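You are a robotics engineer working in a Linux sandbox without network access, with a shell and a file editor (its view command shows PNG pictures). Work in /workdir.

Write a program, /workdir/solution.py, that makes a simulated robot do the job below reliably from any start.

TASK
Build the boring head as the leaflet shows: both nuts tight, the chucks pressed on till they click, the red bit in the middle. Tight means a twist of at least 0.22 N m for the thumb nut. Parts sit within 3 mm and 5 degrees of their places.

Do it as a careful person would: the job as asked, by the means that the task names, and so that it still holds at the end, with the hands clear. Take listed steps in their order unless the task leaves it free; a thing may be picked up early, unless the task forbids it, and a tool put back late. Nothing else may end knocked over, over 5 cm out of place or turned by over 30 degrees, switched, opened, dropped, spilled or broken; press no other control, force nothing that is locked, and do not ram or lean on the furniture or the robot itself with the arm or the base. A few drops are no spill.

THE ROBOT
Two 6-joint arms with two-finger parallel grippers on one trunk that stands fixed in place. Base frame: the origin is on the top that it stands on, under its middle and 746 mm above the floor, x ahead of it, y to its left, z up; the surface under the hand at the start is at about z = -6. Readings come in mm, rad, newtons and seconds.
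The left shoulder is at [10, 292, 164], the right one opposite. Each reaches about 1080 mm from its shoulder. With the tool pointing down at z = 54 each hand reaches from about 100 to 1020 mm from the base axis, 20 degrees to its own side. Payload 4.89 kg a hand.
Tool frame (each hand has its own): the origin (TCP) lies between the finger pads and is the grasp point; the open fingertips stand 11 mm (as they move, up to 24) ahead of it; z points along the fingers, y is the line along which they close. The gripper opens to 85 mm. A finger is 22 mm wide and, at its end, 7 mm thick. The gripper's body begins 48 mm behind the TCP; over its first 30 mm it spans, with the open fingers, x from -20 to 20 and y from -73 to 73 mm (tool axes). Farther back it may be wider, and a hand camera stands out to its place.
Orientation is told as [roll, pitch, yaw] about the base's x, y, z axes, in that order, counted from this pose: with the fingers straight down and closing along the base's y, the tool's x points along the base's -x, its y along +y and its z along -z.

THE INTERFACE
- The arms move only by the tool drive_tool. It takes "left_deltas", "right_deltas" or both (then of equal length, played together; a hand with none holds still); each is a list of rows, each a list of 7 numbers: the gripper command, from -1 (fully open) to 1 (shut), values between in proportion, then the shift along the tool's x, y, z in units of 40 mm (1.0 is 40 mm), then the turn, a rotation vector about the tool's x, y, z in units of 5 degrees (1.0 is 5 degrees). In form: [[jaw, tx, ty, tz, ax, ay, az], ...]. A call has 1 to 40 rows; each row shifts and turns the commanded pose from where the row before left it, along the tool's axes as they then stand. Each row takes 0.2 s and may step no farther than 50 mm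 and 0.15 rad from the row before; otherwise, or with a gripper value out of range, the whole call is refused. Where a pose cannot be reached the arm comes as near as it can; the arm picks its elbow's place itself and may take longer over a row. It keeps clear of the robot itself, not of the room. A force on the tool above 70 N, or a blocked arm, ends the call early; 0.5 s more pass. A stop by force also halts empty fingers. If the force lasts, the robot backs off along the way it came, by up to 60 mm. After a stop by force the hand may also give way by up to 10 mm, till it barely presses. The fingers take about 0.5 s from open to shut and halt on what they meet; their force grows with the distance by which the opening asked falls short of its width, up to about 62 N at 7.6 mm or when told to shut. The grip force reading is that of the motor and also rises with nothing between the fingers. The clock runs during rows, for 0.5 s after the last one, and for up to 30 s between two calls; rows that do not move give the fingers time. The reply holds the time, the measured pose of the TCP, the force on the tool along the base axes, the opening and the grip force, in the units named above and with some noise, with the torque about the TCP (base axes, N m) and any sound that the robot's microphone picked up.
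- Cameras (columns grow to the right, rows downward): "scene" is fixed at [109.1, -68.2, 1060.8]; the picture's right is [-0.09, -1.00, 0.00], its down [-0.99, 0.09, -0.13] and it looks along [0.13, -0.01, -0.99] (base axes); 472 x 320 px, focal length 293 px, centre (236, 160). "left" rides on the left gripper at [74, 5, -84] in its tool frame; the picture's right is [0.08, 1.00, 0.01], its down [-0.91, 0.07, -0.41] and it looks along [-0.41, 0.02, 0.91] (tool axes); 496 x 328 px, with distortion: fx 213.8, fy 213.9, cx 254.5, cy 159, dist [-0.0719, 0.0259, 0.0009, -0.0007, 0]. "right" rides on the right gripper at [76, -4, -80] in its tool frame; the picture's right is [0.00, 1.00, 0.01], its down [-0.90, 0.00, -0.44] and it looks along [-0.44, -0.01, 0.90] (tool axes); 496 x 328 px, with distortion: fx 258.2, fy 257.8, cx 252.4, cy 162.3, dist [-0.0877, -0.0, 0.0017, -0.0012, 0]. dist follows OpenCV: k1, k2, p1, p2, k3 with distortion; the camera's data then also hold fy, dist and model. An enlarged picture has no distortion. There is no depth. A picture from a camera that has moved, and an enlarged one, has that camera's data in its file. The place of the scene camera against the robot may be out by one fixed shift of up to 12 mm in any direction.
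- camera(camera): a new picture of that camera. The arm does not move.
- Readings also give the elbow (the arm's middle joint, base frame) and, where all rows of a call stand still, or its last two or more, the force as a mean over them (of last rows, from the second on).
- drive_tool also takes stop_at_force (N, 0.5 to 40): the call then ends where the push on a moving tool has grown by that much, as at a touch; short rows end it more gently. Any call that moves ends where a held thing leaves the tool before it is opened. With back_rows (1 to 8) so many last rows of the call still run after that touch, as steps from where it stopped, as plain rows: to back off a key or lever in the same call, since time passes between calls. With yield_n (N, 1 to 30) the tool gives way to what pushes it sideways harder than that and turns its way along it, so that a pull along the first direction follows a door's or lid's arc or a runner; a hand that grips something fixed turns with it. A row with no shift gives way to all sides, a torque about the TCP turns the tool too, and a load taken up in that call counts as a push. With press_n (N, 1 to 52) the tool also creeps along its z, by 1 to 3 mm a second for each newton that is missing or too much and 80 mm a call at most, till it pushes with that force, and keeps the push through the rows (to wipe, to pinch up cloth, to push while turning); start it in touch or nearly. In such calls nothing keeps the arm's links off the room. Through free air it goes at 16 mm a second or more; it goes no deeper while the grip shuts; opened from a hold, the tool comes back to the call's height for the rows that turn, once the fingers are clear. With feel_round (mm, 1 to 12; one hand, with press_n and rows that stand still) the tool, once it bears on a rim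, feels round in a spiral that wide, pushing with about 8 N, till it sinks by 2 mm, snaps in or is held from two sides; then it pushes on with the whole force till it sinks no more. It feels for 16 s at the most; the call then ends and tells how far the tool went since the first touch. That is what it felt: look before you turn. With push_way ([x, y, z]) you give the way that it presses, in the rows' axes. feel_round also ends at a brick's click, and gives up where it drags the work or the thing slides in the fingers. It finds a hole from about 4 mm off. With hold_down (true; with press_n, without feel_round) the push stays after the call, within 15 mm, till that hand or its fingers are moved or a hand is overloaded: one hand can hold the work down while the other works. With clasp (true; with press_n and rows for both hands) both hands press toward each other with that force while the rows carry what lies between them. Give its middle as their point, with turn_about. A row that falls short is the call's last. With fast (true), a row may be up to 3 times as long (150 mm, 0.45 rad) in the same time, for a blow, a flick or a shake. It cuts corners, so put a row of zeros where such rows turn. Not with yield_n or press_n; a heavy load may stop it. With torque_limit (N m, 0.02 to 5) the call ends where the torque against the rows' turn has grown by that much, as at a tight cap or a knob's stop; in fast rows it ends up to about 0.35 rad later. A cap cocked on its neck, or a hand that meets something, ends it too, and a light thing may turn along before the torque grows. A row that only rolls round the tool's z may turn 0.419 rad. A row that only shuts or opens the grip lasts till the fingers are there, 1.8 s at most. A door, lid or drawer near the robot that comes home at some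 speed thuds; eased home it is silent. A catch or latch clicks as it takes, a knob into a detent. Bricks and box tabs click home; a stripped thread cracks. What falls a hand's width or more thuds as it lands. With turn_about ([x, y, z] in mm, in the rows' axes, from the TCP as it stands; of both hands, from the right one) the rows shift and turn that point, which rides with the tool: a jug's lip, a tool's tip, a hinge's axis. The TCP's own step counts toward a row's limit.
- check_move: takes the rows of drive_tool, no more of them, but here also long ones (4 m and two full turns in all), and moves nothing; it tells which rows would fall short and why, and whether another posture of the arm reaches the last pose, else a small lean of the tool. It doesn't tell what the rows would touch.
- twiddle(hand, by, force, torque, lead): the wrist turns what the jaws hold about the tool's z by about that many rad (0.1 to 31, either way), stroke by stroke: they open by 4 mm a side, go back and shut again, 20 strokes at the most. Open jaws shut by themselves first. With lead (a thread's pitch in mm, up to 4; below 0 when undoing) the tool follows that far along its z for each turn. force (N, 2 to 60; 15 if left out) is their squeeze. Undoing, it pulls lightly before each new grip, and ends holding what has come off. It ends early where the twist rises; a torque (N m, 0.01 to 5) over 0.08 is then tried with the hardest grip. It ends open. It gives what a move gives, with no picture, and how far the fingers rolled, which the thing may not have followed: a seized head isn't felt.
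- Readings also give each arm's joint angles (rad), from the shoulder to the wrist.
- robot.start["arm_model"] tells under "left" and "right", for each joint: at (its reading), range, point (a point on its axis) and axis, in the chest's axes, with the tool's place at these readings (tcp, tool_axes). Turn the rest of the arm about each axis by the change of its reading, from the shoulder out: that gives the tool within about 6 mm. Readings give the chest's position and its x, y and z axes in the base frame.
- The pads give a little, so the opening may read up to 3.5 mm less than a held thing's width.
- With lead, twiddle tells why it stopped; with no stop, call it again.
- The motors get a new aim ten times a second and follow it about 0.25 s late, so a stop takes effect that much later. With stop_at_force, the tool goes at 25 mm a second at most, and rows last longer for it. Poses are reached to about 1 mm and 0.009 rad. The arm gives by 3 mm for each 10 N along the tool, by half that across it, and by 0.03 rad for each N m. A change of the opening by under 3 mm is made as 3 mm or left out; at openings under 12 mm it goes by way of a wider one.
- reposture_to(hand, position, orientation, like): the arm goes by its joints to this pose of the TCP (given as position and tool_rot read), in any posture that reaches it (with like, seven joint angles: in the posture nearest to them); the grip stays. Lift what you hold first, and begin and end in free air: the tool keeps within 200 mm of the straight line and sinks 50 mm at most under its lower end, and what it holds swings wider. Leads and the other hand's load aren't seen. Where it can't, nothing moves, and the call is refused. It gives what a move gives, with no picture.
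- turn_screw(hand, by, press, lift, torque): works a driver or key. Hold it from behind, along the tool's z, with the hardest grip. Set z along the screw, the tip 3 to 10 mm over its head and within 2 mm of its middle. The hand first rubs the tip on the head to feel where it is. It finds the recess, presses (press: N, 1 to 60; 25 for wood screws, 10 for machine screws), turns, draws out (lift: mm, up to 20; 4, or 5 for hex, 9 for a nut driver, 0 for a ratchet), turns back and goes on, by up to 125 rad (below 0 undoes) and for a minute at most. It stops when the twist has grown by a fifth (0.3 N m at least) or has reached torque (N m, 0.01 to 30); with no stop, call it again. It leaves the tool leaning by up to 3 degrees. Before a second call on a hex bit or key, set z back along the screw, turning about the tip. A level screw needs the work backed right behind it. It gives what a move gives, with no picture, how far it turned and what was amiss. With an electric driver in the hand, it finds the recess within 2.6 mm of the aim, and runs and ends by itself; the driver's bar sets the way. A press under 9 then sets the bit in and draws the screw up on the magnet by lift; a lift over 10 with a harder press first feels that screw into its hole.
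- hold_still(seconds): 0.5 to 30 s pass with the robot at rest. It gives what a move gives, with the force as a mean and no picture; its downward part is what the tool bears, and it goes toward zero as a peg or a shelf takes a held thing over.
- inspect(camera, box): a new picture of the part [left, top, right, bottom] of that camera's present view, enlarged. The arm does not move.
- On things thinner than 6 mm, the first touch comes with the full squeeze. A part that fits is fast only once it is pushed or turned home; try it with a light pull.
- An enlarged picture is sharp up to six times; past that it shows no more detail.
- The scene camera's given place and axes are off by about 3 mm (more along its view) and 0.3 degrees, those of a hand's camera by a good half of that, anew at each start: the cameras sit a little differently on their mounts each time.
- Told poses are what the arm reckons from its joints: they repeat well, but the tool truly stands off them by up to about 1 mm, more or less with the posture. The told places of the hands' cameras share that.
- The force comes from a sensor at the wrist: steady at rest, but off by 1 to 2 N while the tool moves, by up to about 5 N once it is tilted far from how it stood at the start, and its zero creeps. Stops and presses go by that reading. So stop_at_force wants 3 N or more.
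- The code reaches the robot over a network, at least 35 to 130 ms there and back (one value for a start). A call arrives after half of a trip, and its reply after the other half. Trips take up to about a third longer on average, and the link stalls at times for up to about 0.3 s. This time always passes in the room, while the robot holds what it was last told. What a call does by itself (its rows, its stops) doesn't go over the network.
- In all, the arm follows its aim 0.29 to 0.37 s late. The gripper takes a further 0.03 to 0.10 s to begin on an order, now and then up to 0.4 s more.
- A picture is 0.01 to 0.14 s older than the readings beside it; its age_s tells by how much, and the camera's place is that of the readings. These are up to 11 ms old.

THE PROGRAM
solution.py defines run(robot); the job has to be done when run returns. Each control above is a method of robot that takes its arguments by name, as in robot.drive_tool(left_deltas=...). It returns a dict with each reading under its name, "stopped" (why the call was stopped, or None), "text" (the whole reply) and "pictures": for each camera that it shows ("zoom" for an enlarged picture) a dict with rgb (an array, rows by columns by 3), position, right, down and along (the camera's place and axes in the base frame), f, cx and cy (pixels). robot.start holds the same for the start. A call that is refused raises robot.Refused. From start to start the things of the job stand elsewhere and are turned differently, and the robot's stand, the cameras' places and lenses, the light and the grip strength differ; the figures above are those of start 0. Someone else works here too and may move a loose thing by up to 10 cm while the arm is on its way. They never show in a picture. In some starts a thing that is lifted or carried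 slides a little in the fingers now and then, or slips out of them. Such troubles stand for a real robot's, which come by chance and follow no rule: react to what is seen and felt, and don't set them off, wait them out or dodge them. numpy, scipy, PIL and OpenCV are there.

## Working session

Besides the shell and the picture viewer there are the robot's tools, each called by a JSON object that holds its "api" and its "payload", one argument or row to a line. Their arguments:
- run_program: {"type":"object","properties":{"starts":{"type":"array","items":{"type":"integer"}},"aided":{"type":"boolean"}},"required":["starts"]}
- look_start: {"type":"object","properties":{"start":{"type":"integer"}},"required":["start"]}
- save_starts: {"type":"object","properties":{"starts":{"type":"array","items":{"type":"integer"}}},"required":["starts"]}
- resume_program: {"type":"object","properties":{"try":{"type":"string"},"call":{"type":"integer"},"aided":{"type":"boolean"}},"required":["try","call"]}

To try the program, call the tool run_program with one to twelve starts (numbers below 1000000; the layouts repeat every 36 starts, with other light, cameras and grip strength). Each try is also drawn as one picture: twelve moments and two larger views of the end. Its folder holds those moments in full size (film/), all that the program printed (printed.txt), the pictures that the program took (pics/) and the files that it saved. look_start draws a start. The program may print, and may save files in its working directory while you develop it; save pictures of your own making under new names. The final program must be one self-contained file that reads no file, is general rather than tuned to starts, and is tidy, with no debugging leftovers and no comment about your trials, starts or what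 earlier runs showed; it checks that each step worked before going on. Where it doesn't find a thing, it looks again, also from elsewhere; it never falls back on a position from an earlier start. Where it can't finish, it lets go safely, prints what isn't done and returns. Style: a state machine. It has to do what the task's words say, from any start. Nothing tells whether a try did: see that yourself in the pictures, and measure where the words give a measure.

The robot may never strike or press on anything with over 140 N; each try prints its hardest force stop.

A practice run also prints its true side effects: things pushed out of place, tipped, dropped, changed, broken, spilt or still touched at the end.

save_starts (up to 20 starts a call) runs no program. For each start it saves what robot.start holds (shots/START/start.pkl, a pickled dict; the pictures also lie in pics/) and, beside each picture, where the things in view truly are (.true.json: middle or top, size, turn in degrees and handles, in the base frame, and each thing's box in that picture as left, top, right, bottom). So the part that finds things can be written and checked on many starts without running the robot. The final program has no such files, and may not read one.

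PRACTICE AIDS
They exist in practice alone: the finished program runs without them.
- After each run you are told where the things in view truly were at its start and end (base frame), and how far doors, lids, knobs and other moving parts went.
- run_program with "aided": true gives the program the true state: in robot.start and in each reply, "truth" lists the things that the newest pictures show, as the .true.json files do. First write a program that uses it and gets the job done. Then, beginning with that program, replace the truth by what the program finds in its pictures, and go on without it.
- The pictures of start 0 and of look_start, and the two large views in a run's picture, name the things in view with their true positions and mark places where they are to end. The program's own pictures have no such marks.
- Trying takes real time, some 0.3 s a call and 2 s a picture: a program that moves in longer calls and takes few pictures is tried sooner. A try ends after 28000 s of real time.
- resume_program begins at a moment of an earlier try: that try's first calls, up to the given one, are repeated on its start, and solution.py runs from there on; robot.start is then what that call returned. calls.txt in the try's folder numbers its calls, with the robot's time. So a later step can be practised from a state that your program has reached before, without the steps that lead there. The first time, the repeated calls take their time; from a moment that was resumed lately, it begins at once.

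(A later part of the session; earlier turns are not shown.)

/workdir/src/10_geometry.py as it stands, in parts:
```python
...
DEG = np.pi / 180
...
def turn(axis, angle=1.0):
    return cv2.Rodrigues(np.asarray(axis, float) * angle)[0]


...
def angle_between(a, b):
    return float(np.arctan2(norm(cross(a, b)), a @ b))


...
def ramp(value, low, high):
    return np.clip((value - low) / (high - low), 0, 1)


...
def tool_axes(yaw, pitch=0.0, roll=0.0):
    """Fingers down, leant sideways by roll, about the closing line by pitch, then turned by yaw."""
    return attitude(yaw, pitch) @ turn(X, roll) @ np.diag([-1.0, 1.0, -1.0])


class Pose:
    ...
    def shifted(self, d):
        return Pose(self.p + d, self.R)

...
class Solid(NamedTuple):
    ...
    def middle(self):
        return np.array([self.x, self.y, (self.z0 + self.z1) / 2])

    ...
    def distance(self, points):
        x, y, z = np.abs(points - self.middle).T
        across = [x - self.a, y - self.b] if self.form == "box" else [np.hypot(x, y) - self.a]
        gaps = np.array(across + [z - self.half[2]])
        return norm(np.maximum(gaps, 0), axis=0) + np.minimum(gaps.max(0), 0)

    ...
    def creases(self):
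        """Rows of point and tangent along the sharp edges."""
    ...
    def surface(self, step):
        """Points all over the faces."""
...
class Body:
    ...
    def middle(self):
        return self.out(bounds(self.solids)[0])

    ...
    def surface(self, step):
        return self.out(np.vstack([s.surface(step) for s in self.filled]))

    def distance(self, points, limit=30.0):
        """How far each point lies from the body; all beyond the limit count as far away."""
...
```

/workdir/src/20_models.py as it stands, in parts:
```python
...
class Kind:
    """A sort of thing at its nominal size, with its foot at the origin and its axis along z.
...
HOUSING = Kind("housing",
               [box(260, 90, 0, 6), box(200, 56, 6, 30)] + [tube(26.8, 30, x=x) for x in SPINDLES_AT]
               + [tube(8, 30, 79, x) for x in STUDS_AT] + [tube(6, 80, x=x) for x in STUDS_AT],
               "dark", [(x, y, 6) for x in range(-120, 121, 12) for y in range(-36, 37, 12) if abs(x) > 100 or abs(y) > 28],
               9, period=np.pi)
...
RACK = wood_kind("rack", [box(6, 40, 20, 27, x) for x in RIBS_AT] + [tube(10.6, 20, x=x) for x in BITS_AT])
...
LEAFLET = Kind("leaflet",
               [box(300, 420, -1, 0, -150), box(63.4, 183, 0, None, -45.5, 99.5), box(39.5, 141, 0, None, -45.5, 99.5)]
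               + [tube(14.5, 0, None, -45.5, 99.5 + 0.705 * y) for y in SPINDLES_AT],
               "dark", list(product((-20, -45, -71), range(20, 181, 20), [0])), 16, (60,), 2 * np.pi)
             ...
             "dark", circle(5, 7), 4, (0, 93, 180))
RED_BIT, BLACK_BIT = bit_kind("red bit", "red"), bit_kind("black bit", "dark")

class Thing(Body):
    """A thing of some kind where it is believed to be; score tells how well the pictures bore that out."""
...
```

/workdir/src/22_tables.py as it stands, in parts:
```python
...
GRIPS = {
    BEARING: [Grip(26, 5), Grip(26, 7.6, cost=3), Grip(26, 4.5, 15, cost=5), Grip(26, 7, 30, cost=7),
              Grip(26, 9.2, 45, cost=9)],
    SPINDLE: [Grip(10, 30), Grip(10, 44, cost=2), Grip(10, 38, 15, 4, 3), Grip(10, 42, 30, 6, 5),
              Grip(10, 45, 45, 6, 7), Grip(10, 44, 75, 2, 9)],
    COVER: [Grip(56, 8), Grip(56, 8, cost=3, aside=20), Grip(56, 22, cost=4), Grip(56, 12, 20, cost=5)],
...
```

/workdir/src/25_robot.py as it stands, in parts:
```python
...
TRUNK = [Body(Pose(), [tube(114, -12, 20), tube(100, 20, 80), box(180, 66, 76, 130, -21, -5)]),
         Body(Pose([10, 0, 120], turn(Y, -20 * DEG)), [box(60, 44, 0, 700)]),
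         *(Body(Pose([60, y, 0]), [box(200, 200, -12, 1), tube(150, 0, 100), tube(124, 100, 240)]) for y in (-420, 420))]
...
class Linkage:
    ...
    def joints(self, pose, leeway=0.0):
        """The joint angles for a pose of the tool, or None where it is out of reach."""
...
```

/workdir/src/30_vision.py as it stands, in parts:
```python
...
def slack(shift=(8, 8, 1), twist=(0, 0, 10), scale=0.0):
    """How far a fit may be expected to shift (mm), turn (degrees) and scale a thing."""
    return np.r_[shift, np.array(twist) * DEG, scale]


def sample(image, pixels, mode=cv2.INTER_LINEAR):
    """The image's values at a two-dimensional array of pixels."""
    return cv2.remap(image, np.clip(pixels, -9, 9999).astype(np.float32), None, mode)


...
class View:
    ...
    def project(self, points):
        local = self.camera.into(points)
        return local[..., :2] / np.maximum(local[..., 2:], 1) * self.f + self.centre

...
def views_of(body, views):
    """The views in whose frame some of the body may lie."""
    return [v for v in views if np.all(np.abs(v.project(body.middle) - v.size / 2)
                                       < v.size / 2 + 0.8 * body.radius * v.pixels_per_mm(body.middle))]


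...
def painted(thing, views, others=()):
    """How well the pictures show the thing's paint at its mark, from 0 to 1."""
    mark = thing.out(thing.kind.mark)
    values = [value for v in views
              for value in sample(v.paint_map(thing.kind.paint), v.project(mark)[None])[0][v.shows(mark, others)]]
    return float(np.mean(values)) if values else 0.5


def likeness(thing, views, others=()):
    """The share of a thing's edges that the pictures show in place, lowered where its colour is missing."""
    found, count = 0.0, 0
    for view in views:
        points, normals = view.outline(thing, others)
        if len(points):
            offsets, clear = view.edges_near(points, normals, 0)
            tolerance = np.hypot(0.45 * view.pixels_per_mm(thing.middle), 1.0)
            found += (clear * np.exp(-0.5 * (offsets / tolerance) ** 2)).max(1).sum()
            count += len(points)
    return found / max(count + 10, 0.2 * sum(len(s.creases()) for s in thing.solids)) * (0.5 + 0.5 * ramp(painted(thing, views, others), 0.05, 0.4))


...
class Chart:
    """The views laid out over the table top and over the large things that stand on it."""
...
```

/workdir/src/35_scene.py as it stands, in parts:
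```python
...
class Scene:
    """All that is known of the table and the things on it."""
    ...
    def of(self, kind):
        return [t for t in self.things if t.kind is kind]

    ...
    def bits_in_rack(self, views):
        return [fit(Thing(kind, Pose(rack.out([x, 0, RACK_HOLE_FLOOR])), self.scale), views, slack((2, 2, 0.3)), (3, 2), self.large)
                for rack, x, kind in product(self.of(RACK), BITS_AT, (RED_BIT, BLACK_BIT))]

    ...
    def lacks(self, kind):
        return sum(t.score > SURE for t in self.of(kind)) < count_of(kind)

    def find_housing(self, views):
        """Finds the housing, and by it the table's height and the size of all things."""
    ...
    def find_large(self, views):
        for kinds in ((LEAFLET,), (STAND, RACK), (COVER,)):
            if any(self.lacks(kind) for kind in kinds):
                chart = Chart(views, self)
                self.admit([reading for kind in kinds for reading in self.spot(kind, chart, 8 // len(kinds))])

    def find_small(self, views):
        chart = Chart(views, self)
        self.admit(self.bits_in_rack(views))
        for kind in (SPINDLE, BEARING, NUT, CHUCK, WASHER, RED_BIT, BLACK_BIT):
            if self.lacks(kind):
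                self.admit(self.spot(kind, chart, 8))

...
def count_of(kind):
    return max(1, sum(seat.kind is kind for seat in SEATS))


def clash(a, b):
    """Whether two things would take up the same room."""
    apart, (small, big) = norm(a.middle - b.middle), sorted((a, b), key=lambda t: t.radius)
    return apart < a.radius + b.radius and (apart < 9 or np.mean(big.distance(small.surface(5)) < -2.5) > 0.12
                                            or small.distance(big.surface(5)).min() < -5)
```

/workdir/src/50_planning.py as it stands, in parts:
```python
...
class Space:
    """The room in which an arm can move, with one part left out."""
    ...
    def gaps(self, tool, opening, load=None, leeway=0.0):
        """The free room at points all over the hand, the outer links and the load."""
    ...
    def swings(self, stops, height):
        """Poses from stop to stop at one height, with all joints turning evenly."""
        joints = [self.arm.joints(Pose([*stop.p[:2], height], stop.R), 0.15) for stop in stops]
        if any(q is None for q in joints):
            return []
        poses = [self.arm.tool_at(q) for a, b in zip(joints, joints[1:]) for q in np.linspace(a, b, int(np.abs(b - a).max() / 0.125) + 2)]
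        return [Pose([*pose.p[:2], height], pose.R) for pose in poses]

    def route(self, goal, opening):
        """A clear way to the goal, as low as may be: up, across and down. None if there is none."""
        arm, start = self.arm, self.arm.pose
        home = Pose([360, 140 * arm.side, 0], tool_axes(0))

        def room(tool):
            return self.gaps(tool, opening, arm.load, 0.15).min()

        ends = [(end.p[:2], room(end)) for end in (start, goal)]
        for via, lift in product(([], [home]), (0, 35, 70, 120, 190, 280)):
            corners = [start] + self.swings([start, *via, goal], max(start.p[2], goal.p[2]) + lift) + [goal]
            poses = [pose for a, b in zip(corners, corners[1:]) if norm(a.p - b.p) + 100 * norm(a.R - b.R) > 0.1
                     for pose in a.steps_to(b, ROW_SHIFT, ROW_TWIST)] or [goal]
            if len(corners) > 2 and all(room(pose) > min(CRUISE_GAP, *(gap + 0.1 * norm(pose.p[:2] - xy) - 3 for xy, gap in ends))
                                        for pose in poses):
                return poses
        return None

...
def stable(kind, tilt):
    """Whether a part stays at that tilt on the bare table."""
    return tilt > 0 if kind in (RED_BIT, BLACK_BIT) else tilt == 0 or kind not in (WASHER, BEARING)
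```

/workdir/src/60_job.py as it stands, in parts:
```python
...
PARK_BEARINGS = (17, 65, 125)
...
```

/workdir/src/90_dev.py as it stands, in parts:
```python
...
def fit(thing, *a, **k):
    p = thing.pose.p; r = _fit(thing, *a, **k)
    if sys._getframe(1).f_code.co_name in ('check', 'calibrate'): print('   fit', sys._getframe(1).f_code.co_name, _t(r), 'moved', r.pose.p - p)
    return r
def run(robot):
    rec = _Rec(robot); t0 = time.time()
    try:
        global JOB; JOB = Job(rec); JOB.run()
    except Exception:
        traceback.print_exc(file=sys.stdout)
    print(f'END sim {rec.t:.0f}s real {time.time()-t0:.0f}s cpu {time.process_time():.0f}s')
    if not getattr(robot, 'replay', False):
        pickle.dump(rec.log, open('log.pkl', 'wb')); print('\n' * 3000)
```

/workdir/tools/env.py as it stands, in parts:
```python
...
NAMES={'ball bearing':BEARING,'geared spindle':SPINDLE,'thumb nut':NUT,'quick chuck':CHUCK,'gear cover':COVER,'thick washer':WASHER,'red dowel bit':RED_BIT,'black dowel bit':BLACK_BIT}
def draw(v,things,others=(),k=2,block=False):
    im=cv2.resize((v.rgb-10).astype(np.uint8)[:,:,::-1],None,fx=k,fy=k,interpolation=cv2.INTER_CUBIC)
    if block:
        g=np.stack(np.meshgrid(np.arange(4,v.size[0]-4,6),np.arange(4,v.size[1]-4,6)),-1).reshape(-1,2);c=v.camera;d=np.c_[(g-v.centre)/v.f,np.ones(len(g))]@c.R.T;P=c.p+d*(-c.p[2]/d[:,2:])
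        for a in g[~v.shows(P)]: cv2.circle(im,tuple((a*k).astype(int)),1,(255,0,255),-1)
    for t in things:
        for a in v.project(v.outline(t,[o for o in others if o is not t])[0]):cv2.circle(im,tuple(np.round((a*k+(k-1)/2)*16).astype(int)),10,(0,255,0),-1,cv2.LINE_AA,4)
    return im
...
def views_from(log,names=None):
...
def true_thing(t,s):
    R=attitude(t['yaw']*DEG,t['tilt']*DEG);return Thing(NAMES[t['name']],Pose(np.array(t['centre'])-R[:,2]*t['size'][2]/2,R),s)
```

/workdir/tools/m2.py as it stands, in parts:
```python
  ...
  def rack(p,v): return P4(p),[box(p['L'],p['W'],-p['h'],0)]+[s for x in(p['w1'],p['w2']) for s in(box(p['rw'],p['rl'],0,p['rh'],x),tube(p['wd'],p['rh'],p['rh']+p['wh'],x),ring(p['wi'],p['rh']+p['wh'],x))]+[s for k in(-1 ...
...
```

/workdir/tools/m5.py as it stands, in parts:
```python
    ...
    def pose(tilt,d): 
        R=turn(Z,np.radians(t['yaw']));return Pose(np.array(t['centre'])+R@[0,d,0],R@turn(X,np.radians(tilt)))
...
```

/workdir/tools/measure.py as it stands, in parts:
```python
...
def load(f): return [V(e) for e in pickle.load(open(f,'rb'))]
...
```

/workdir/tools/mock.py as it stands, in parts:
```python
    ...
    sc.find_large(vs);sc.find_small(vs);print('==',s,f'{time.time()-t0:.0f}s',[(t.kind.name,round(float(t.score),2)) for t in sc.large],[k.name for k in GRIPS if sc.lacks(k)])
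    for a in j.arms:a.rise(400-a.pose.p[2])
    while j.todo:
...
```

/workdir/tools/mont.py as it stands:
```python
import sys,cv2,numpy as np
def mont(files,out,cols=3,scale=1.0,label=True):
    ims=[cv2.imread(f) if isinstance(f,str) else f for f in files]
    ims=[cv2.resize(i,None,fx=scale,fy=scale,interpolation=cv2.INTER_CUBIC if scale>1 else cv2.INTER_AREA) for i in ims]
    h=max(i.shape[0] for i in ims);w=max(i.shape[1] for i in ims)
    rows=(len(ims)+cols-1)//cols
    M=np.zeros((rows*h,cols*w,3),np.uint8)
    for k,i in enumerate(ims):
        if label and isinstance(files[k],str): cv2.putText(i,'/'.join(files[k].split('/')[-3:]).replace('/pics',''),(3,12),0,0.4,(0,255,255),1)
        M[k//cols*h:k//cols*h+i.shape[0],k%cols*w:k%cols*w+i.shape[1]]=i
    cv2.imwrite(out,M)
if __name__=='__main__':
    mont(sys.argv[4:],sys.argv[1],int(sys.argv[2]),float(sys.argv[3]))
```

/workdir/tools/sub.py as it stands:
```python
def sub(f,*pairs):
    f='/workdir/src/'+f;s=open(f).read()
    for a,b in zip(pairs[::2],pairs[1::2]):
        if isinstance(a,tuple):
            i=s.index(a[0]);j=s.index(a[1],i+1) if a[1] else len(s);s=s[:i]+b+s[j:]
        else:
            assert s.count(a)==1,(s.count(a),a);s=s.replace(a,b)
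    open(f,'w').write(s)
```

View /workdir/start0/pics/000_scene.png

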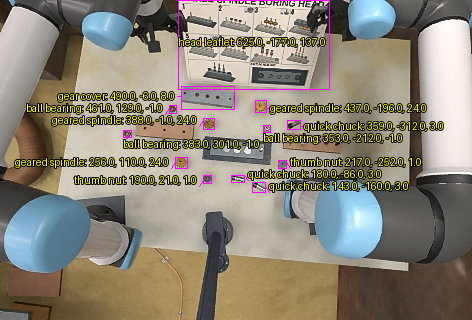

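```bash
cd /workdir && export OMP_NUM_THREADS=1 OPENBLAS_NUM_THREADS=1 && cat > tools/t2.py <<'E'
exec(open('tools/env.py').read())
ims=[]
for s in map(int,sys.argv[1:]):
    log,truth=pickle.load(open(f'runs/011_start{s}/log.pkl','rb'));vs,arms=views_from(log,['survey'])
    sc=Scene();sc.find_housing(vs)
    for a in arms.values(): fit(sc.of(HOUSING)[0],[v for v in vs if v.arm is a],slack((0,0,0),(0,0,0)),(3,2),arm=a)
    sc.find_large(vs)
    r=sc.bits_in_rack(vs);rack=sc.of(RACK)[0]
    print(s,sc.scale,[(t['name'],t['centre']) for t in truth if 'bit' in t['name']])
    for t in r: print(t.kind.name,round(t.score,2),t.middle,painted(t,views_of(t,vs),sc.large),clash(t,rack))
    for v in views_of(r[2],vs)[:2]:
        c=v.project(r[2].middle).astype(int)*3
        for th in ([],r[::2]+[rack]):
            im=draw(v,th,sc.large,3);im=cv2.copyMakeBorder(im,200,200,200,200,0);ims.append(im[c[1]:c[1]+400,c[0]:c[0]+400])
mont(ims,'out/a.png',4)
E
python3 tools/t2.py 7 8
```

```text
7 1.0345548309853612 [('black dowel bit', [369.0, -291.0, 36.0]), ('red dowel bit', [382.0, -374.0, 36.0]), ('black dowel bit', [376.0, -332.0, 36.0])]
red bit 0.62 [ 381.93 -372.41   38.48] 0.7820948362350464 True
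black bit 0.31 [ 381.93 -372.41   38.48] 0.012731279246509075 True
red bit 0.3 [ 374.81 -331.15   38.39] 0.00952652096748352 True
black bit 0.6 [ 374.81 -331.15   38.39] 0.7158520817756653 True
red bit 0.32 [ 368.19 -289.84   38.4 ] 0.018426043912768364 True
black bit 0.63 [ 368.19 -289.84   38.4 ] 0.8002971410751343 True
8 1.0288933936265774 [('black dowel bit', [325.0, -254.0, 32.0]), ('black dowel bit', [321.0, -336.0, 32.0]), ('red dowel bit', [323.0, -295.0, 32.0])]
red bit 0.29 [ 318.89 -336.88   34.09] 0.03721941262483597 True
black bit 0.52 [ 318.89 -336.88   34.09] 0.3333333432674408 True
red bit 0.56 [ 321.56 -295.61   34.11] 0.6847121715545654 True
black bit 0.28 [ 321.56 -295.61   34.11] 0.04245955869555473 True
red bit 0.31 [ 323.63 -254.62   34.16] 0.06679646670818329 True
black bit 0.59 [ 323.63 -254.62   34.16] 0.8167893886566162 True
```

View /workdir/out/a.png

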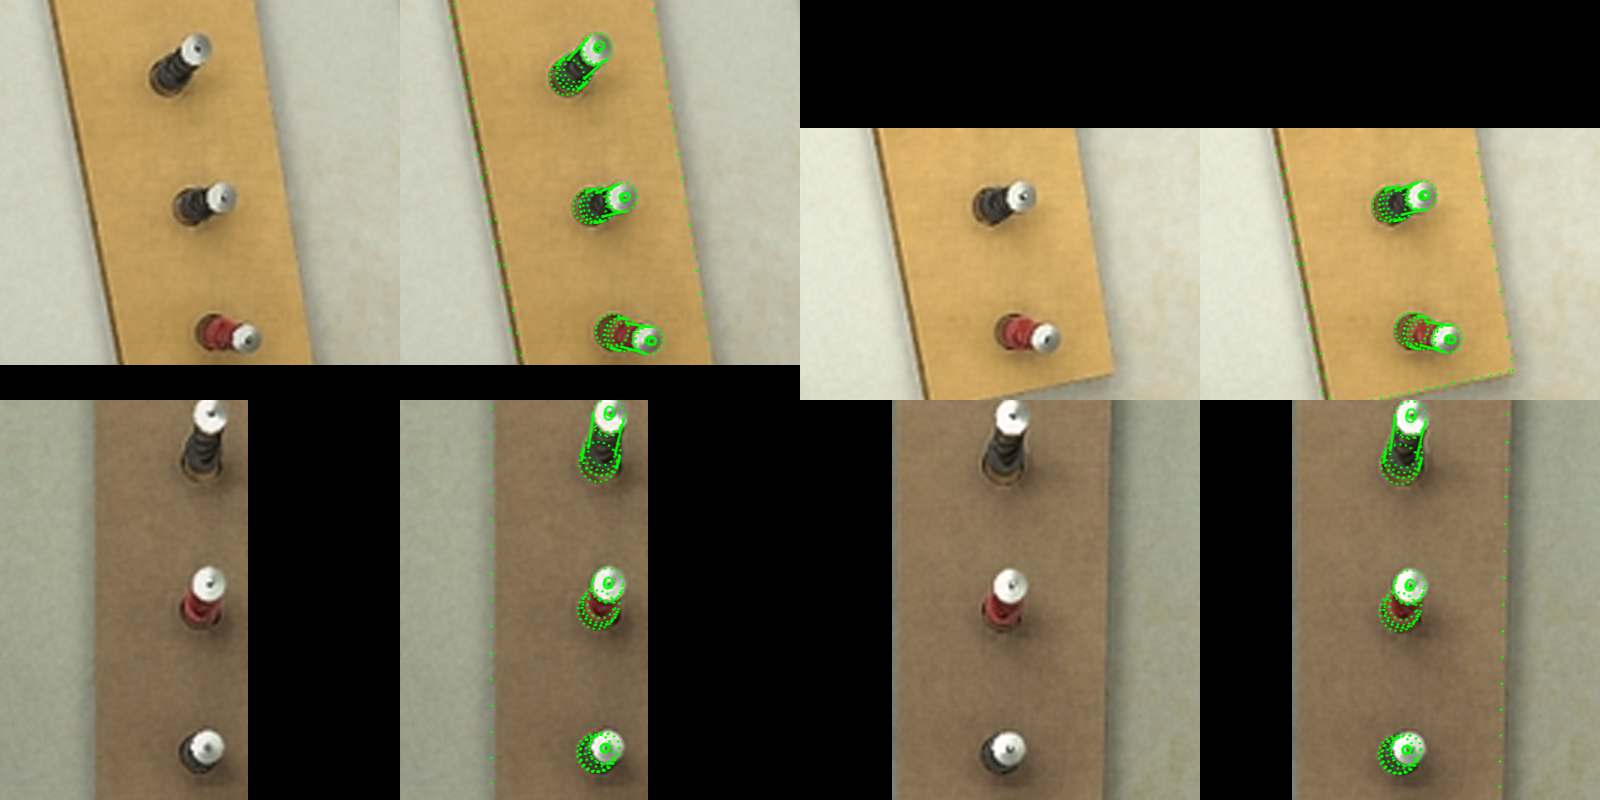

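```bash
cd /workdir && export OMP_NUM_THREADS=1 OPENBLAS_NUM_THREADS=1 && python3 - <<'E'
exec(open('/workdir/tools/sub.py').read())
sub('35_scene.py',('def clash(a, b):',None),'''def clash(a, b):
    """Whether two things would take up the same room; a bit may stand in the rack."""
    apart, (small, big) = norm(a.middle - b.middle), sorted((a, b), key=lambda t: t.radius)
    if apart > a.radius + b.radius or small.kind in BITS and big.kind is RACK:
        return False
    return apart < 9 or np.mean(big.distance(small.surface(5)) < -2.5) > 0.12 or small.distance(big.surface(5)).min() < -5
''','(RED_BIT, BLACK_BIT))]','BITS)]','WASHER, RED_BIT, BLACK_BIT):','WASHER, *BITS):')
sub('20_models.py','RED_BIT, BLACK_BIT = bit','BITS = RED_BIT, BLACK_BIT = bit')
sub('50_planning.py','kind in (RED_BIT, BLACK_BIT)','kind in BITS')
E
cat > tools/cache.py <<'E'
# survey perception on the logged surveys; keeps the scenes for the planning mock
exec(open('tools/env.py').read())
for s in map(int,sys.argv[1:]):
    log,truth=pickle.load(open(f'runs/011_start{s}/log.pkl','rb'));vs,arms=views_from(log,['survey'])
    sc=Scene();t0=time.time();sc.find_housing(vs)
    for a in arms.values(): fit(sc.of(HOUSING)[0],[v for v in vs if v.arm is a],slack((0,0,0),(0,0,0)),(3,2),arm=a)
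    sc.find_large(vs);sc.find_small(vs)
    T=[true_thing(t,sc.scale) for t in truth if t['name'] in NAMES];o=[]
    for t in sc.things:
        u=min(T,key=lambda u:norm(u.middle-t.middle));d=norm(u.middle-t.middle)
        if not t.kind.large and not(u.kind is t.kind and d<8 and angle_between(u.pose.z,t.pose.z)<.3): o.append(f'{t.kind.name} {t.score:.2f} {t.middle.round()} ~{u.kind.name} {d:.0f} {angle_between(u.pose.z,t.pose.z)/DEG:.0f}deg')
    print(s,f'{time.time()-t0:.0f}s',[(t.kind.name,round(float(t.score),2)) for t in sc.large],'lacks',[k.name for k in GRIPS if sc.lacks(k)],'odd',o,'missed',[(u.kind.name,u.middle.round()) for u in T if not any(t.kind is u.kind and norm(t.middle-u.middle)<15 for t in sc.things)])
    pickle.dump((sc.table,sc.scale,sc.top,[(t.kind.name,t.pose.p,t.pose.R,t.score) for t in sc.things]),open(f'out/scene{s}.pkl','wb'))
    top=sc.top;sc.top=Scene().top;ch=Chart(vs,sc)
    im=sum(sample(v.rgb,v.project(ch.points))*sh[...,None] for v,sh in zip(vs,ch.shown))/np.maximum(sum(ch.shown),1)[...,None]
    im=np.ascontiguousarray((im*np.where(top,1,.6)[...,None]).clip(0,255).astype(np.uint8)[:,:,::-1].transpose(1,0,2)[::-1,::-1]);cv2.putText(im,str(s),(3,20),0,.6,(0,255,255));cv2.imwrite(f'out/chart{s}.png',im)
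E
(python3 tools/cache.py 73 4 7 8 9 & python3 tools/cache.py 14 15 17 18 19; wait); python3 tools/mont.py out/a.png 4 1 out/chart*.png
```

```text
73 41s [('housing', 0.75), ('leaflet', 0.6), ('stand', 0.84), ('rack', 0.59), ('cover', 0.68)] lacks ['bearing', 'chuck'] odd ['spindle 0.55 [332. 276.  31.] ~spindle 4 73deg', 'bearing 0.43 [ 386. -361.   33.] ~red bit 14 90deg', 'nut 0.64 [ 441. -166.    7.] ~bearing 52 0deg', 'chuck 0.54 [742. 227.   9.] ~cover 393 93deg', 'washer 0.53 [ 352. -167.   22.] ~washer 7 37deg'] missed [('bearing', array([106., 295.,   4.])), ('chuck', array([ 510., -218.,    8.]))]
4 42s [('housing', 0.79), ('leaflet', 0.85), ('stand', 0.84), ('rack', 0.71), ('cover', 0.76)] lacks ['spindle'] odd [] missed []
7 37s [('housing', 0.78), ('leaflet', 0.76), ('stand', 0.76), ('rack', 0.6), ('cover', 0.71)] lacks [] odd ['nut 0.84 [136. -14.   8.] ~chuck 109 93deg', 'washer 0.77 [ 353. -191.   23.] ~washer 3 20deg'] missed []
8 40s [('housing', 0.82), ('leaflet', 0.52), ('stand', 0.82), ('rack', 0.61), ('cover', 0.81)] lacks [] odd [] missed []
9 34s [('housing', 0.81), ('leaflet', 0.64), ('stand', 0.68), ('rack', 0.49)] lacks ['spindle', 'cover', 'chuck'] odd ['bearing 0.80 [266. 447.   8.] ~bearing 9 0deg', 'nut 0.81 [ 90. -39.   9.] ~nut 9 0deg', 'nut 0.81 [132. -84.   8.] ~nut 9 0deg'] missed [('spindle', array([ 97., 291.,  24.])), ('cover', array([395., 256.,   8.]))]
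14 38s [('housing', 0.85), ('leaflet', 0.82), ('stand', 0.79), ('rack', 0.61), ('cover', 0.76)] lacks ['spindle'] odd ['spindle 0.42 [356. 339.   9.] ~spindle 2 125deg'] missed []
15 46s [('housing', 0.75), ('leaflet', 0.84), ('stand', 0.82), ('rack', 0.65), ('cover', 0.73)] lacks ['red bit', 'black bit'] odd ['washer 0.67 [ 339. -313.   18.] ~washer 6 20deg'] missed [('black bit', array([ 339., -347.,   37.]))]
17 42s [('housing', 0.74), ('leaflet', 0.77), ('stand', 0.79), ('rack', 0.6), ('cover', 0.79)] lacks [] odd [] missed []
18 40s [('housing', 0.8), ('leaflet', 0.65), ('stand', 0.64), ('rack', 0.53), ('cover', 0.74)] lacks ['bearing'] odd ['spindle 0.62 [461.  92.  34.] ~spindle 9 0deg', 'spindle 0.58 [460.   4.  33.] ~spindle 9 0deg', 'bearing 0.43 [ 310. -191.   36.] ~washer 38 90deg'] missed [('bearing', array([462.,  96.,   0.]))]
19 34s [('housing', 0.78), ('leaflet', 0.76), ('stand', 0.83), ('rack', 0.56), ('cover', 0.72)] lacks ['spindle', 'chuck'] odd [] missed [('chuck', array([ 103., -576.,    2.]))]
```

View /workdir/out/a.png

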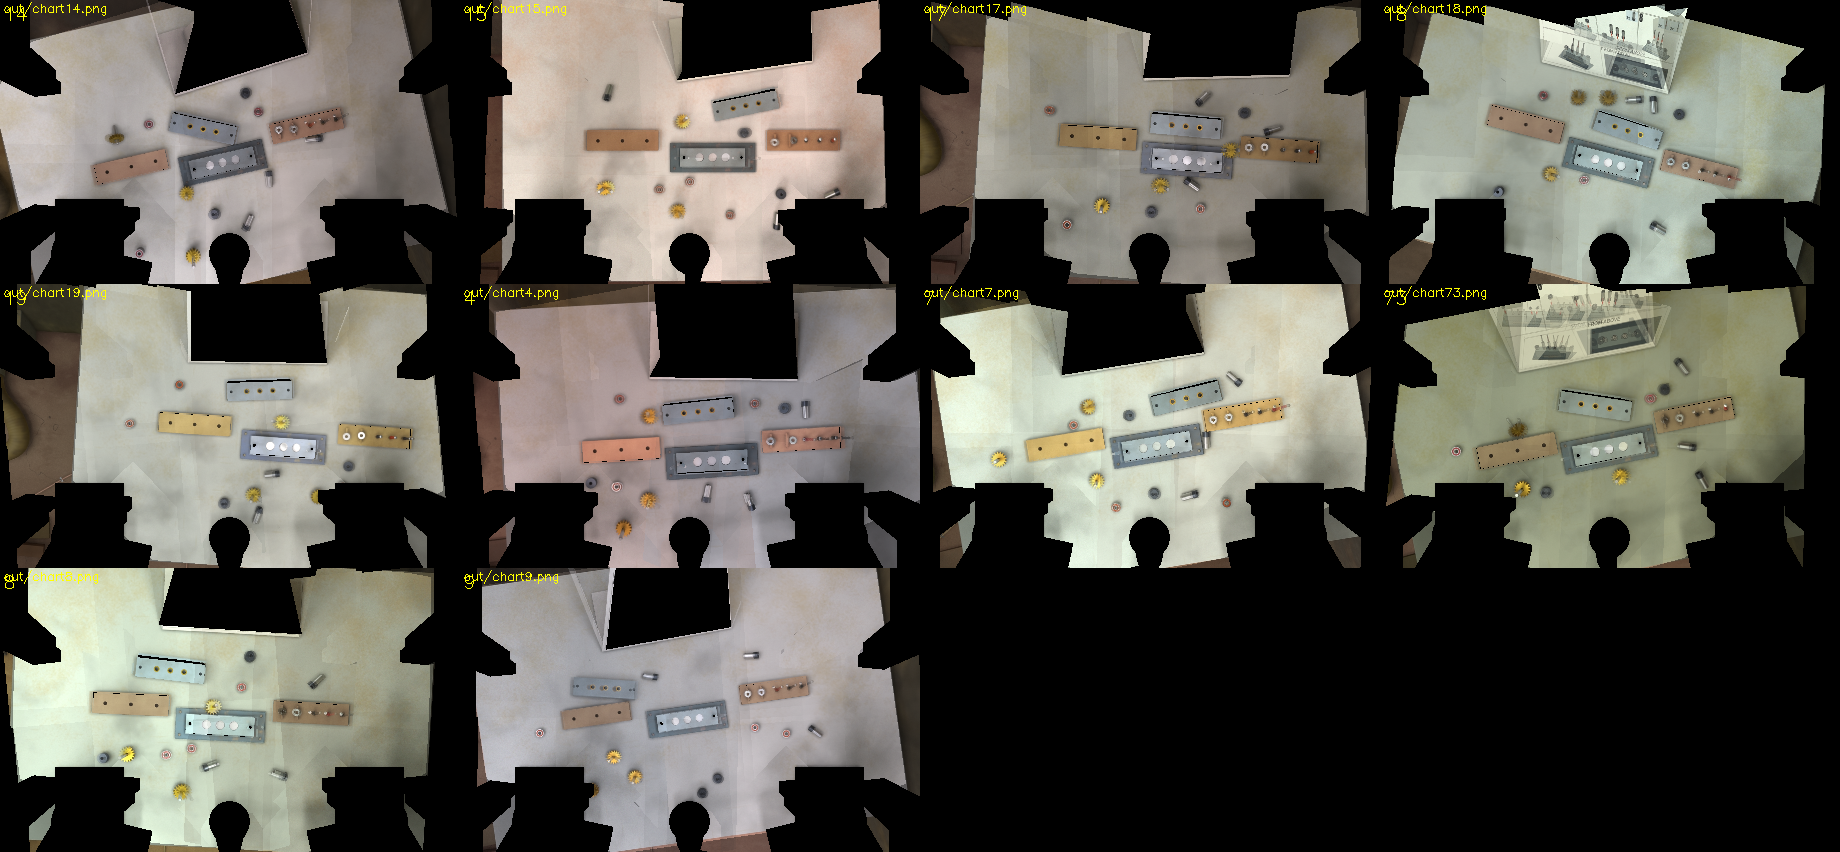

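```bash
cd /workdir && export OMP_NUM_THREADS=1 OPENBLAS_NUM_THREADS=1 && python3 - <<'E'
exec(open('/workdir/tools/sub.py').read())
sub('30_vision.py','if values else 0.5','if values else 0.0',
'''    return found / max(count + 10, 0.2 * sum(len(s.creases()) for s in thing.solids)) * (0.5 + 0.5 * ramp(painted(thing, views, others), 0.05, 0.4))''',
'''    share = found / max(count + 10, 0.2 * sum(len(solid.creases()) for solid in thing.solids))
    return share * (0.5 + 0.5 * ramp(painted(thing, views, others), 0.05, 0.4))''')
s=open('tools/mock.py').read()
i=s.index("    log,truth=");j=s.index("    for a in j.arms:a.rise")
s=s[:i]+'''    sc.table,sc.scale,sc.top,th=pickle.load(open(f'out/scene{s}.pkl','rb'));KK={k.name:k for k in list(globals().values()) if isinstance(k,Kind)};print('==',s)
    for n,p,R,q in th: sc.things.append(Thing(KK[n],Pose(p,R),sc.scale));sc.things[-1].score=q
'''+s[j:]
open('tools/mock.py','w').write(s)
E
python3 -i tools/mock.py 4 <<'E' 2>&1 | tail -40
print([(a.name,a.pose.p,a.q) for a in j.arms], j.arm.name, part.middle)
arm=j.arm.other;sp=Space(arm,sc)
for b in PARK_BEARINGS: g=Pose(arm.shoulder + turn(Z, arm.side * b * DEG) @ [335, 0, 240], tool_axes(arm.side * b * DEG));print(b,arm.joints(g),sp.gaps(g,85).min(),sp.route(g,85) is not None,[round(sp.gaps(p,85,None,.15).min()) for p in sp.swings([arm.pose,g],404)])

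E
```

```text
== 4
Traceback (most recent call last):
  File "/workdir/tools/mock.py", line 32, in <module>
    t0=time.time();n=rb.n;j.engage(a,part.middle);f=j.space().face(part.middle,170);t1=time.time();sp=j.space();pl=sp.plans(part,j.seat_poses());t2=time.time()
                          ~~~~~~~~^^^^^^^^^^^^^^^
  File "/workdir/src/60_job.py", line 85, in engage
    raise Setback(f"there is no way to park the {arm.other.name} arm")
Setback: there is no way to park the right arm
>>> [('left', array([380.36, 517.94, 404.  ]), array([-0.71, -0.42,  1.75,  1.33,  1.57, -0.41])), ('right', array([155.69, 216.79,  76.18]), array([1.21, 0.5 , 1.66, 2.16, 1.57, 1.21]))] left [118.92 124.13  29.61]
>>> >>> ... 17 [-0.71 -0.42  1.75  1.33  1.57 -0.41] 400.2140748163986 False [-51, 7, 400, 400, 400, 400, 400, 400, 400, 400, 400, 400, 400, 400, 400, 400, 400]
65 [-1.55 -0.42  1.75  1.33  1.57 -0.41] 400.21407481639847 False [-51, 10, 400, 400, 400, 400, 400, 400, 400, 400, 400, 400, 400, 400, 400, 400, 400, 400, 400, 400, 400, 400, 400, 400]
125 [-2.59 -0.42  1.75  1.33  1.57 -0.41] 400.2140748163986 False [-51, 13, 400, 400, 400, 400, 400, 400, 400, 400, 400, 400, 400, 400, 400, 400, 400, 400, 400, 400, 400, 400, 400, 400, 400, 400, 400, 400, 400, 400, 400, 400]
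>>> 
```

```bash
cd /workdir && export OMP_NUM_THREADS=1 OPENBLAS_NUM_THREADS=1 && python3 - <<'E'
exec(open('/workdir/tools/sub.py').read())
sub('50_planning.py',('        for via, lift in product(([], [home])','            poses = [pose for a, b in zip(corners'),
'''        low, high = sorted((start.p[2], goal.p[2]))
        heights = [*(high + np.array([0, 35, 70, 120, 190, 280])), *np.arange(low, high, 45)[::-1]]
        for via, height in product(([], [home]), heights):
            corners = [start] + self.swings([start, *via, goal], height) + [goal]
''')
E
(python3 tools/mock.py 73 4 7 8 9 > out/m1.txt 2>&1 & python3 tools/mock.py 14 15 17 18 19 > out/m2.txt 2>&1; wait); cat out/m1.txt out/m2.txt
```

```text
== 73
bearing 0.81 [259. 457.   5.] t0 right face True 0.1+0.3+0.0s rows 66 plans 1 (21.1, (26, 9.2, 45, 0), 42, False) [380. 518. 404.]
bearing 0.63 [ 414. -123.    3.] t0 right face False 11.0+0.4+0.1s rows 32 plans 22 (2.1, (26, 5, 0, 0), 42, True) [380. 518. 404.]
bearing 0.43 [ 386. -361.   33.] t90 right face True 0.0+0.0+0.0s rows 14 plans 0 None [380. 518. 404.]
bearing 0.43 [ 386. -361.   33.] t90 left face True 0.2+0.0+0.0s rows 62 plans 0 None [ 380. -518.  404.]
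spindle 0.55 [332. 276.  31.] t37 left face True 1.6+0.1+0.1s rows 134 plans 2 (7.0, (10, 42, 30, 6), 25, True) [ 380. -518.  404.]
chuck 0.56 [ 273. -233.    6.] t93 right face True 0.1+0.1+0.0s rows 49 plans 2 (37.3, (18, 30, 90, 2.2), 33, False) [380. 518. 404.]
chuck 0.54 [742. 227.   9.] t93 left face True 0.1+0.0+0.0s rows 62 plans 0 None [ 380. -518.  404.]
chuck 0.54 [742. 227.   9.] t93 right face True 0.1+0.0+0.0s rows 79 plans 0 None [380. 518. 404.]
chuck 0.48 [ 177. -276.    9.] t93 left face True 0.6+0.4+0.0s rows 135 plans 12 (36.4, (18, 30, 90, 7), 33, False) [-132. -694.  404.]
== 4
chuck 0.61 [137. -52.   3.] t93 right face True 0.1+0.2+0.1s rows 62 plans 2 (37.1, (18, 30, 90, 7), 33, False) [380. 518. 404.]
chuck 0.65 [ 113. -179.    3.] t93 left face True 0.4+0.4+0.0s rows 123 plans 9 (36.5, (18, 30, 90, 2.2), 33, False) [-132. -694.  404.]
chuck 0.64 [ 381. -347.    3.] t93 right face True 0.1+0.3+0.0s rows 105 plans 11 (36.4, (18, 30, 90, 7), 33, False) [380. 518. 404.]
== 7
chuck 0.62 [ 128. -121.    9.] t93 right face True 0.1+0.3+0.0s rows 42 plans 10 (36.2, (18, 30, 90, 7), 33, False) [380. 518. 404.]
chuck 0.60 [ 292. -175.   12.] t93 right face True 0.1+0.1+0.0s rows 23 plans 0 None [380. 518. 404.]
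chuck 0.60 [ 292. -175.   12.] t93 left face True 0.1+0.1+0.0s rows 94 plans 0 None [-132. -694.  404.]
chuck 0.67 [ 474. -254.    6.] t93 right face True 0.1+0.1+0.0s rows 91 plans 2 (37.3, (18, 30, 90, 2.2), 33, False) [380. 518. 404.]
== 8
chuck 0.65 [170.  57.   4.] t93 left face True 0.2+0.6+0.0s rows 122 plans 13 (35.4, (18, 30, 90, 7), 33, False) [ 380. -518.  404.]
== 9
bearing 0.80 [266. 447.   8.] t0 right face True 0.2+0.9+0.0s rows 70 plans 24 (17.2, (26, 4.5, 15, 0), 38, False) [380. 518. 404.]
missing spindle
missing cover
nut 0.81 [ 90. -39.   9.] t0 right face True 0.0+0.4+0.0s rows 12 plans 10 (8.3, (29.3, 8, 30, 0), 41, True) [380. 518. 404.]
chuck 0.55 [ 270. -376.    9.] t93 left face True 0.1+0.0+0.0s rows 23 plans 0 None [ 380. -518.  404.]
chuck 0.55 [ 270. -376.    9.] t93 right face True 0.1+0.0+0.0s rows 60 plans 0 None [380. 518. 404.]
== 14
spindle 0.42 [356. 339.   9.] t113 left face True 0.0+0.0+0.0s rows 28 plans 1 (36.2, (10, 44, 75, 2), 24, False) [ 380. -518.  404.]
chuck 0.64 [ 226. -120.    2.] t93 right face True 0.1+0.4+0.0s rows 20 plans 10 (36.3, (18, 30, 90, 2.2), 32, False) [380. 518. 404.]
chuck 0.63 [ 342. -253.    1.] t93 right face True 0.0+0.0+0.0s rows 9 plans 0 None [380. 518. 404.]
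chuck 0.63 [ 342. -253.    1.] t93 left face True 0.3+0.1+0.0s rows 91 plans 0 None [-132. -694.  404.]
== 15
chuck 0.53 [ 180. -427.    8.] t93 left face True 0.3+0.0+0.0s rows 62 plans 0 None [ 380. -518.  404.]
chuck 0.53 [ 180. -427.    8.] t93 right face True 0.1+0.0+0.0s rows 62 plans 0 None [380. 518. 404.]
missing black bit
== 17
chuck 0.64 [ 209. -127.    1.] t93 right face True 0.0+0.1+0.0s rows 7 plans 0 None [380. 518. 404.]
chuck 0.64 [ 209. -127.    1.] t93 left face True 0.4+0.1+0.0s rows 113 plans 0 None [-132. -694.  404.]
chuck 0.64 [ 369. -367.    1.] t93 right face True 0.2+0.1+0.0s rows 103 plans 2 (39.5, (46, 23, 90, 7), 62, False) [380. 518. 404.]
chuck 0.68 [ 461. -160.   -0.] t93 right face True 0.0+0.7+0.0s rows 27 plans 15 (36.4, (18, 30, 90, 2.2), 33, False) [380. 518. 404.]
== 18
bearing 0.43 [ 310. -191.   36.] t90 right face True 0.7+0.0+0.0s rows 55 plans 0 None [380. 518. 404.]
bearing 0.43 [ 310. -191.   36.] t90 left face True 0.5+0.0+0.0s rows 101 plans 0 None [-132. -694.  404.]
nut 0.66 [ 415. -209.    3.] t0 right face True 0.1+0.4+0.0s rows 44 plans 1 (7.4, (29.3, 7, 15, 0), 44, True) [380. 518. 404.]
chuck 0.66 [ 443. -133.    4.] t93 right face True 0.0+0.0+0.0s rows 7 plans 0 None [380. 518. 404.]
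chuck 0.66 [ 443. -133.    4.] t93 left face True 0.1+0.0+0.0s rows 82 plans 0 None [ 380. -518.  404.]
chuck 0.61 [  77. -146.    4.] t93 left face True 0.1+0.0+0.0s rows 38 plans 0 None [-132. -694.  404.]
chuck 0.61 [  77. -146.    4.] t93 right face True 0.1+0.0+0.0s rows 91 plans 0 None [380. 518. 404.]
== 19
bearing 0.53 [ 156. -334.    1.] t0 left face True 0.1+0.5+0.0s rows 51 plans 1 (21.6, (26, 9.2, 45, 0), 39, False) [-132. -694.  404.]
nut 0.83 [108.  15.   3.] t0 left face False 4.1+0.6+1.5s rows 17 plans 16 None [ 380. -518.  404.]
Traceback (most recent call last):
  File "/workdir/tools/mock.py", line 32, in <module>
    t0=time.time();n=rb.n;j.engage(a,part.middle);f=j.space().face(part.middle,170);t1=time.time();sp=j.space();pl=sp.plans(part,j.seat_poses());t2=time.time()
                          ~~~~~~~~^^^^^^^^^^^^^^^
  File "/workdir/src/60_job.py", line 85, in engage
    raise Setback(f"there is no way to park the {arm.other.name} arm")
Setback: there is no way to park the left arm
```

```bash
cd /workdir && export OMP_NUM_THREADS=1 OPENBLAS_NUM_THREADS=1 && python3 - <<'E'
s=open('tools/mock.py').read()
s=s.replace("    for a in j.arms:a.rise",'''    truth=pickle.load(open(f'runs/011_start{s}/log.pkl','rb'))[1];T=[true_thing(t,sc.scale) for t in truth if t['name'] in NAMES]
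    d=np.median([u.middle-t.middle for t in sc.things for u in T if u.kind is t.kind and norm(u.middle-t.middle)<12],axis=0);sc.table+=d[2]
    for t in sc.things:t.pose=t.pose.shifted(d)
    for u in T:
        u.score=.9;low=u.surface(2)[:,2].min()-sc.table
        if low<3:u.pose=u.pose.shifted(-low*Z)
    sc.things=[t for t in sc.things if t.kind not in GRIPS and not(t.kind is LEAFLET and s in(18,73)) or t.kind in GRIPS and sum(u.kind is t.kind for u in T)<count_of(t.kind) and not any(clash(t,u) for u in T)]+T
    for a in j.arms:a.rise''')
open('tools/mock.py','w').write(s)
E
(python3 tools/mock.py 73 4 7 8 9 > out/m1.txt 2>&1 & python3 tools/mock.py 14 15 17 18 19 > out/m2.txt 2>&1; wait); cat out/m1.txt out/m2.txt
```

```text
== 73
bearing 0.90 [106. 295.   4.] t0 right face True 0.1+0.7+0.0s rows 39 plans 7 (17.1, (26, 4.5, 15, 0), 42, False) [-132.  694.  404.]
bearing 0.90 [259. 457.   4.] t0 right face True 0.1+0.8+0.0s rows 42 plans 14 (17.1, (26, 4.5, 15, 0), 42, False) [380. 518. 404.]
chuck 0.90 [ 274. -233.    8.] t93 right face True 0.1+0.4+0.0s rows 53 plans 11 (36.1, (18, 30, 90, 7), 33, False) [380. 518. 404.]
chuck 0.90 [ 175. -275.    8.] t93 left face True 0.3+0.4+0.0s rows 100 plans 9 (36.4, (18, 30, 90, 7), 33, False) [-132. -694.  404.]
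== 4
chuck 0.90 [138. -51.   3.] t93 right face True 0.1+0.2+0.1s rows 62 plans 2 (36.7, (18, 30, 90, 7), 33, False) [380. 518. 404.]
chuck 0.90 [ 115. -177.    3.] t93 left face True 0.5+0.5+0.0s rows 123 plans 9 (36.0, (18, 30, 90, 7), 33, False) [-132. -694.  404.]
chuck 0.90 [ 382. -345.    3.] t93 right face True 0.1+0.4+0.0s rows 105 plans 11 (35.9, (18, 30, 90, 7), 33, False) [380. 518. 404.]
== 7
chuck 0.90 [ 127. -123.    7.] t93 right face True 0.1+0.3+0.0s rows 41 plans 8 (36.0, (18, 30, 90, 7), 33, False) [380. 518. 404.]
chuck 0.90 [ 292. -172.    7.] t93 right face True 0.1+0.1+0.0s rows 25 plans 0 None [380. 518. 404.]
chuck 0.90 [ 292. -172.    7.] t93 left face True 0.1+0.1+0.0s rows 94 plans 0 None [-132. -694.  404.]
chuck 0.90 [ 474. -255.    7.] t93 right face True 0.1+0.4+0.0s rows 91 plans 13 (35.7, (18, 30, 90, 7), 33, False) [380. 518. 404.]
== 8
chuck 0.90 [168.  58.   2.] t93 left face True 0.2+0.6+0.0s rows 122 plans 13 (36.0, (18, 30, 90, 7), 33, False) [ 380. -518.  404.]
== 9
bearing 0.90 [264. 450.   3.] t0 right face True 0.3+0.9+0.0s rows 70 plans 19 (17.2, (26, 4.5, 15, 0), 38, False) [380. 518. 404.]
nut 0.90 [ 84. -39.   5.] t0 right face True 0.0+0.3+0.1s rows 35 plans 5 (8.8, (29.3, 8, 30, 0), 41, True) [380. 518. 404.]
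chuck 0.90 [ 268. -379.    7.] t93 left face True 0.2+0.1+0.0s rows 75 plans 0 None [ 380. -518.  404.]
chuck 0.90 [ 268. -379.    7.] t93 right face True 0.2+0.1+0.0s rows 69 plans 4 (37.3, (18, 34, 115, 3), 30, False) [380. 518. 404.]
== 14
spindle 0.90 [355. 340.  11.] t113 left face True 0.0+0.0+0.0s rows 12 plans 0 None [ 380. -518.  404.]
spindle 0.90 [355. 340.  11.] t113 right face True 0.2+0.0+0.0s rows 65 plans 0 None [380. 518. 404.]
chuck 0.90 [ 226. -122.    5.] t93 right face True 0.1+0.5+0.0s rows 20 plans 12 (35.8, (18, 30, 90, 7), 32, False) [380. 518. 404.]
chuck 0.90 [ 344. -255.    5.] t93 right face True 0.0+0.1+0.0s rows 20 plans 1 (39.8, (46, 23, 90, 7), 60, False) [380. 518. 404.]
== 15
chuck 0.90 [ 182. -424.    9.] t93 left face True 0.3+0.0+0.0s rows 62 plans 0 None [ 380. -518.  404.]
chuck 0.90 [ 182. -424.    9.] t93 right face True 0.1+0.0+0.0s rows 62 plans 0 None [380. 518. 404.]
== 17
chuck 0.90 [ 212. -127.    3.] t93 right face True 0.0+0.1+0.0s rows 9 plans 0 None [380. 518. 404.]
chuck 0.90 [ 212. -127.    3.] t93 left face True 0.5+0.1+0.0s rows 112 plans 0 None [-132. -694.  404.]
chuck 0.90 [ 371. -366.    3.] t93 right face True 0.2+0.2+0.0s rows 106 plans 2 (39.4, (46, 23, 90, 7), 62, False) [380. 518. 404.]
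chuck 0.90 [ 463. -159.    3.] t93 right face True 0.1+0.7+0.0s rows 27 plans 15 (35.9, (18, 30, 90, 7), 33, False) [380. 518. 404.]
== 18
bearing 0.90 [462.  96.   3.] t0 left face True 0.0+0.4+0.0s rows 10 plans 0 None [ 380. -518.  404.]
bearing 0.90 [462.  96.   3.] t0 right face True 0.1+0.4+0.0s rows 66 plans 0 None [380. 518. 404.]
== 19
bearing 0.90 [ 155. -336.   -1.] t0 left face True 0.1+0.5+0.0s rows 41 plans 0 None [-132. -694.  404.]
bearing 0.90 [ 155. -336.   -1.] t0 right face True 0.2+0.1+0.0s rows 79 plans 0 None [380. 518. 404.]
nut 0.90 [106.  15.   1.] t0 left face False 4.2+0.6+0.9s rows 17 plans 9 None [ 380. -518.  404.]
Traceback (most recent call last):
  File "/workdir/tools/mock.py", line 39, in <module>
    t0=time.time();n=rb.n;j.engage(a,part.middle);f=j.space().face(part.middle,170);t1=time.time();sp=j.space();pl=sp.plans(part,j.seat_poses());t2=time.time()
                          ~~~~~~~~^^^^^^^^^^^^^^^
  File "/workdir/src/60_job.py", line 85, in engage
    raise Setback(f"there is no way to park the {arm.other.name} arm")
Setback: there is no way to park the left arm
```

{"api": "look_start", "payload": {
  "start": 19
}}

```text
time_s: 0.0
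left_position: [559.8, -31.4, 320.7]
left_tool_rot: [0.0, 0.002, -0.001]
left_ft_force: [0.0, 0.0, 0.0]
left_ft_torque: [0.0, 0.0, 0.0]
left_opening: 85.3
left_grip_force: 0.1
left_joint angles: [0.534, 0.408, 0.0, 1.14, 1.546, 1.571, 0.532]
left_elbow: [202.0, 328.0, 553.9]
right_position: [405.0, -445.3, 305.3]
right_tool_rot: [0.0, 0.002, 0.002]
right_ft_force: [0.0, 0.0, 0.0]
right_ft_torque: [0.0, 0.0, 0.0]
right_opening: 85.3
right_grip_force: 0.0
right_joint angles: [-0.471, -0.419, 0.0, 2.002, 1.581, 1.571, -0.471]
right_elbow: [-90.9, -335.2, 552.1]
chest position: [-0.1, -0.0, 164.1]
chest axes: [[1.0, 0.0001, 0.0], [-0.0001, 1.0, 0.0], [0.0, 0.0, 1.0]]
head pan, tilt: [-0.393, 1.157]
pictures: runs/012_start19/pics/000_scene.png, runs/012_start19/pics/000_right.png, runs/012_start19/pics/000_left.png
```

```bash
cd /workdir && export OMP_NUM_THREADS=1 OPENBLAS_NUM_THREADS=1 && cat > tools/t3.py <<'E'
exec(open('tools/env.py').read())
ims=[]
for s,p in((19,(155,-336,0)),(19,(103,-576,0)),(15,(182,-424,9)),(73,(106,295,4)),(7,(292,-172,7)),(17,(212,-127,3)),(14,(355,340,11)),(9,(97,291,20))):
    log,truth=pickle.load(open(f'runs/011_start{s}/log.pkl','rb'));vs,arms=views_from(log);p=np.array(p,float)
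    v=min(vs,key=lambda v:np.abs(v.project(p)/v.size-.5).max());c=v.project(p).astype(int)*3
    im=draw(v,[Thing(Kind('x',b.solids,'dark',[Z],1),b.pose,1) for b in TRUNK],(),3);im=cv2.copyMakeBorder(im,220,220,220,220,0);ims.append(im[max(c[1],0):c[1]+440,max(c[0],0):c[0]+440])
mont(ims,'out/a.png',4)
E
python3 tools/t3.py
```

```text
(no output)
```

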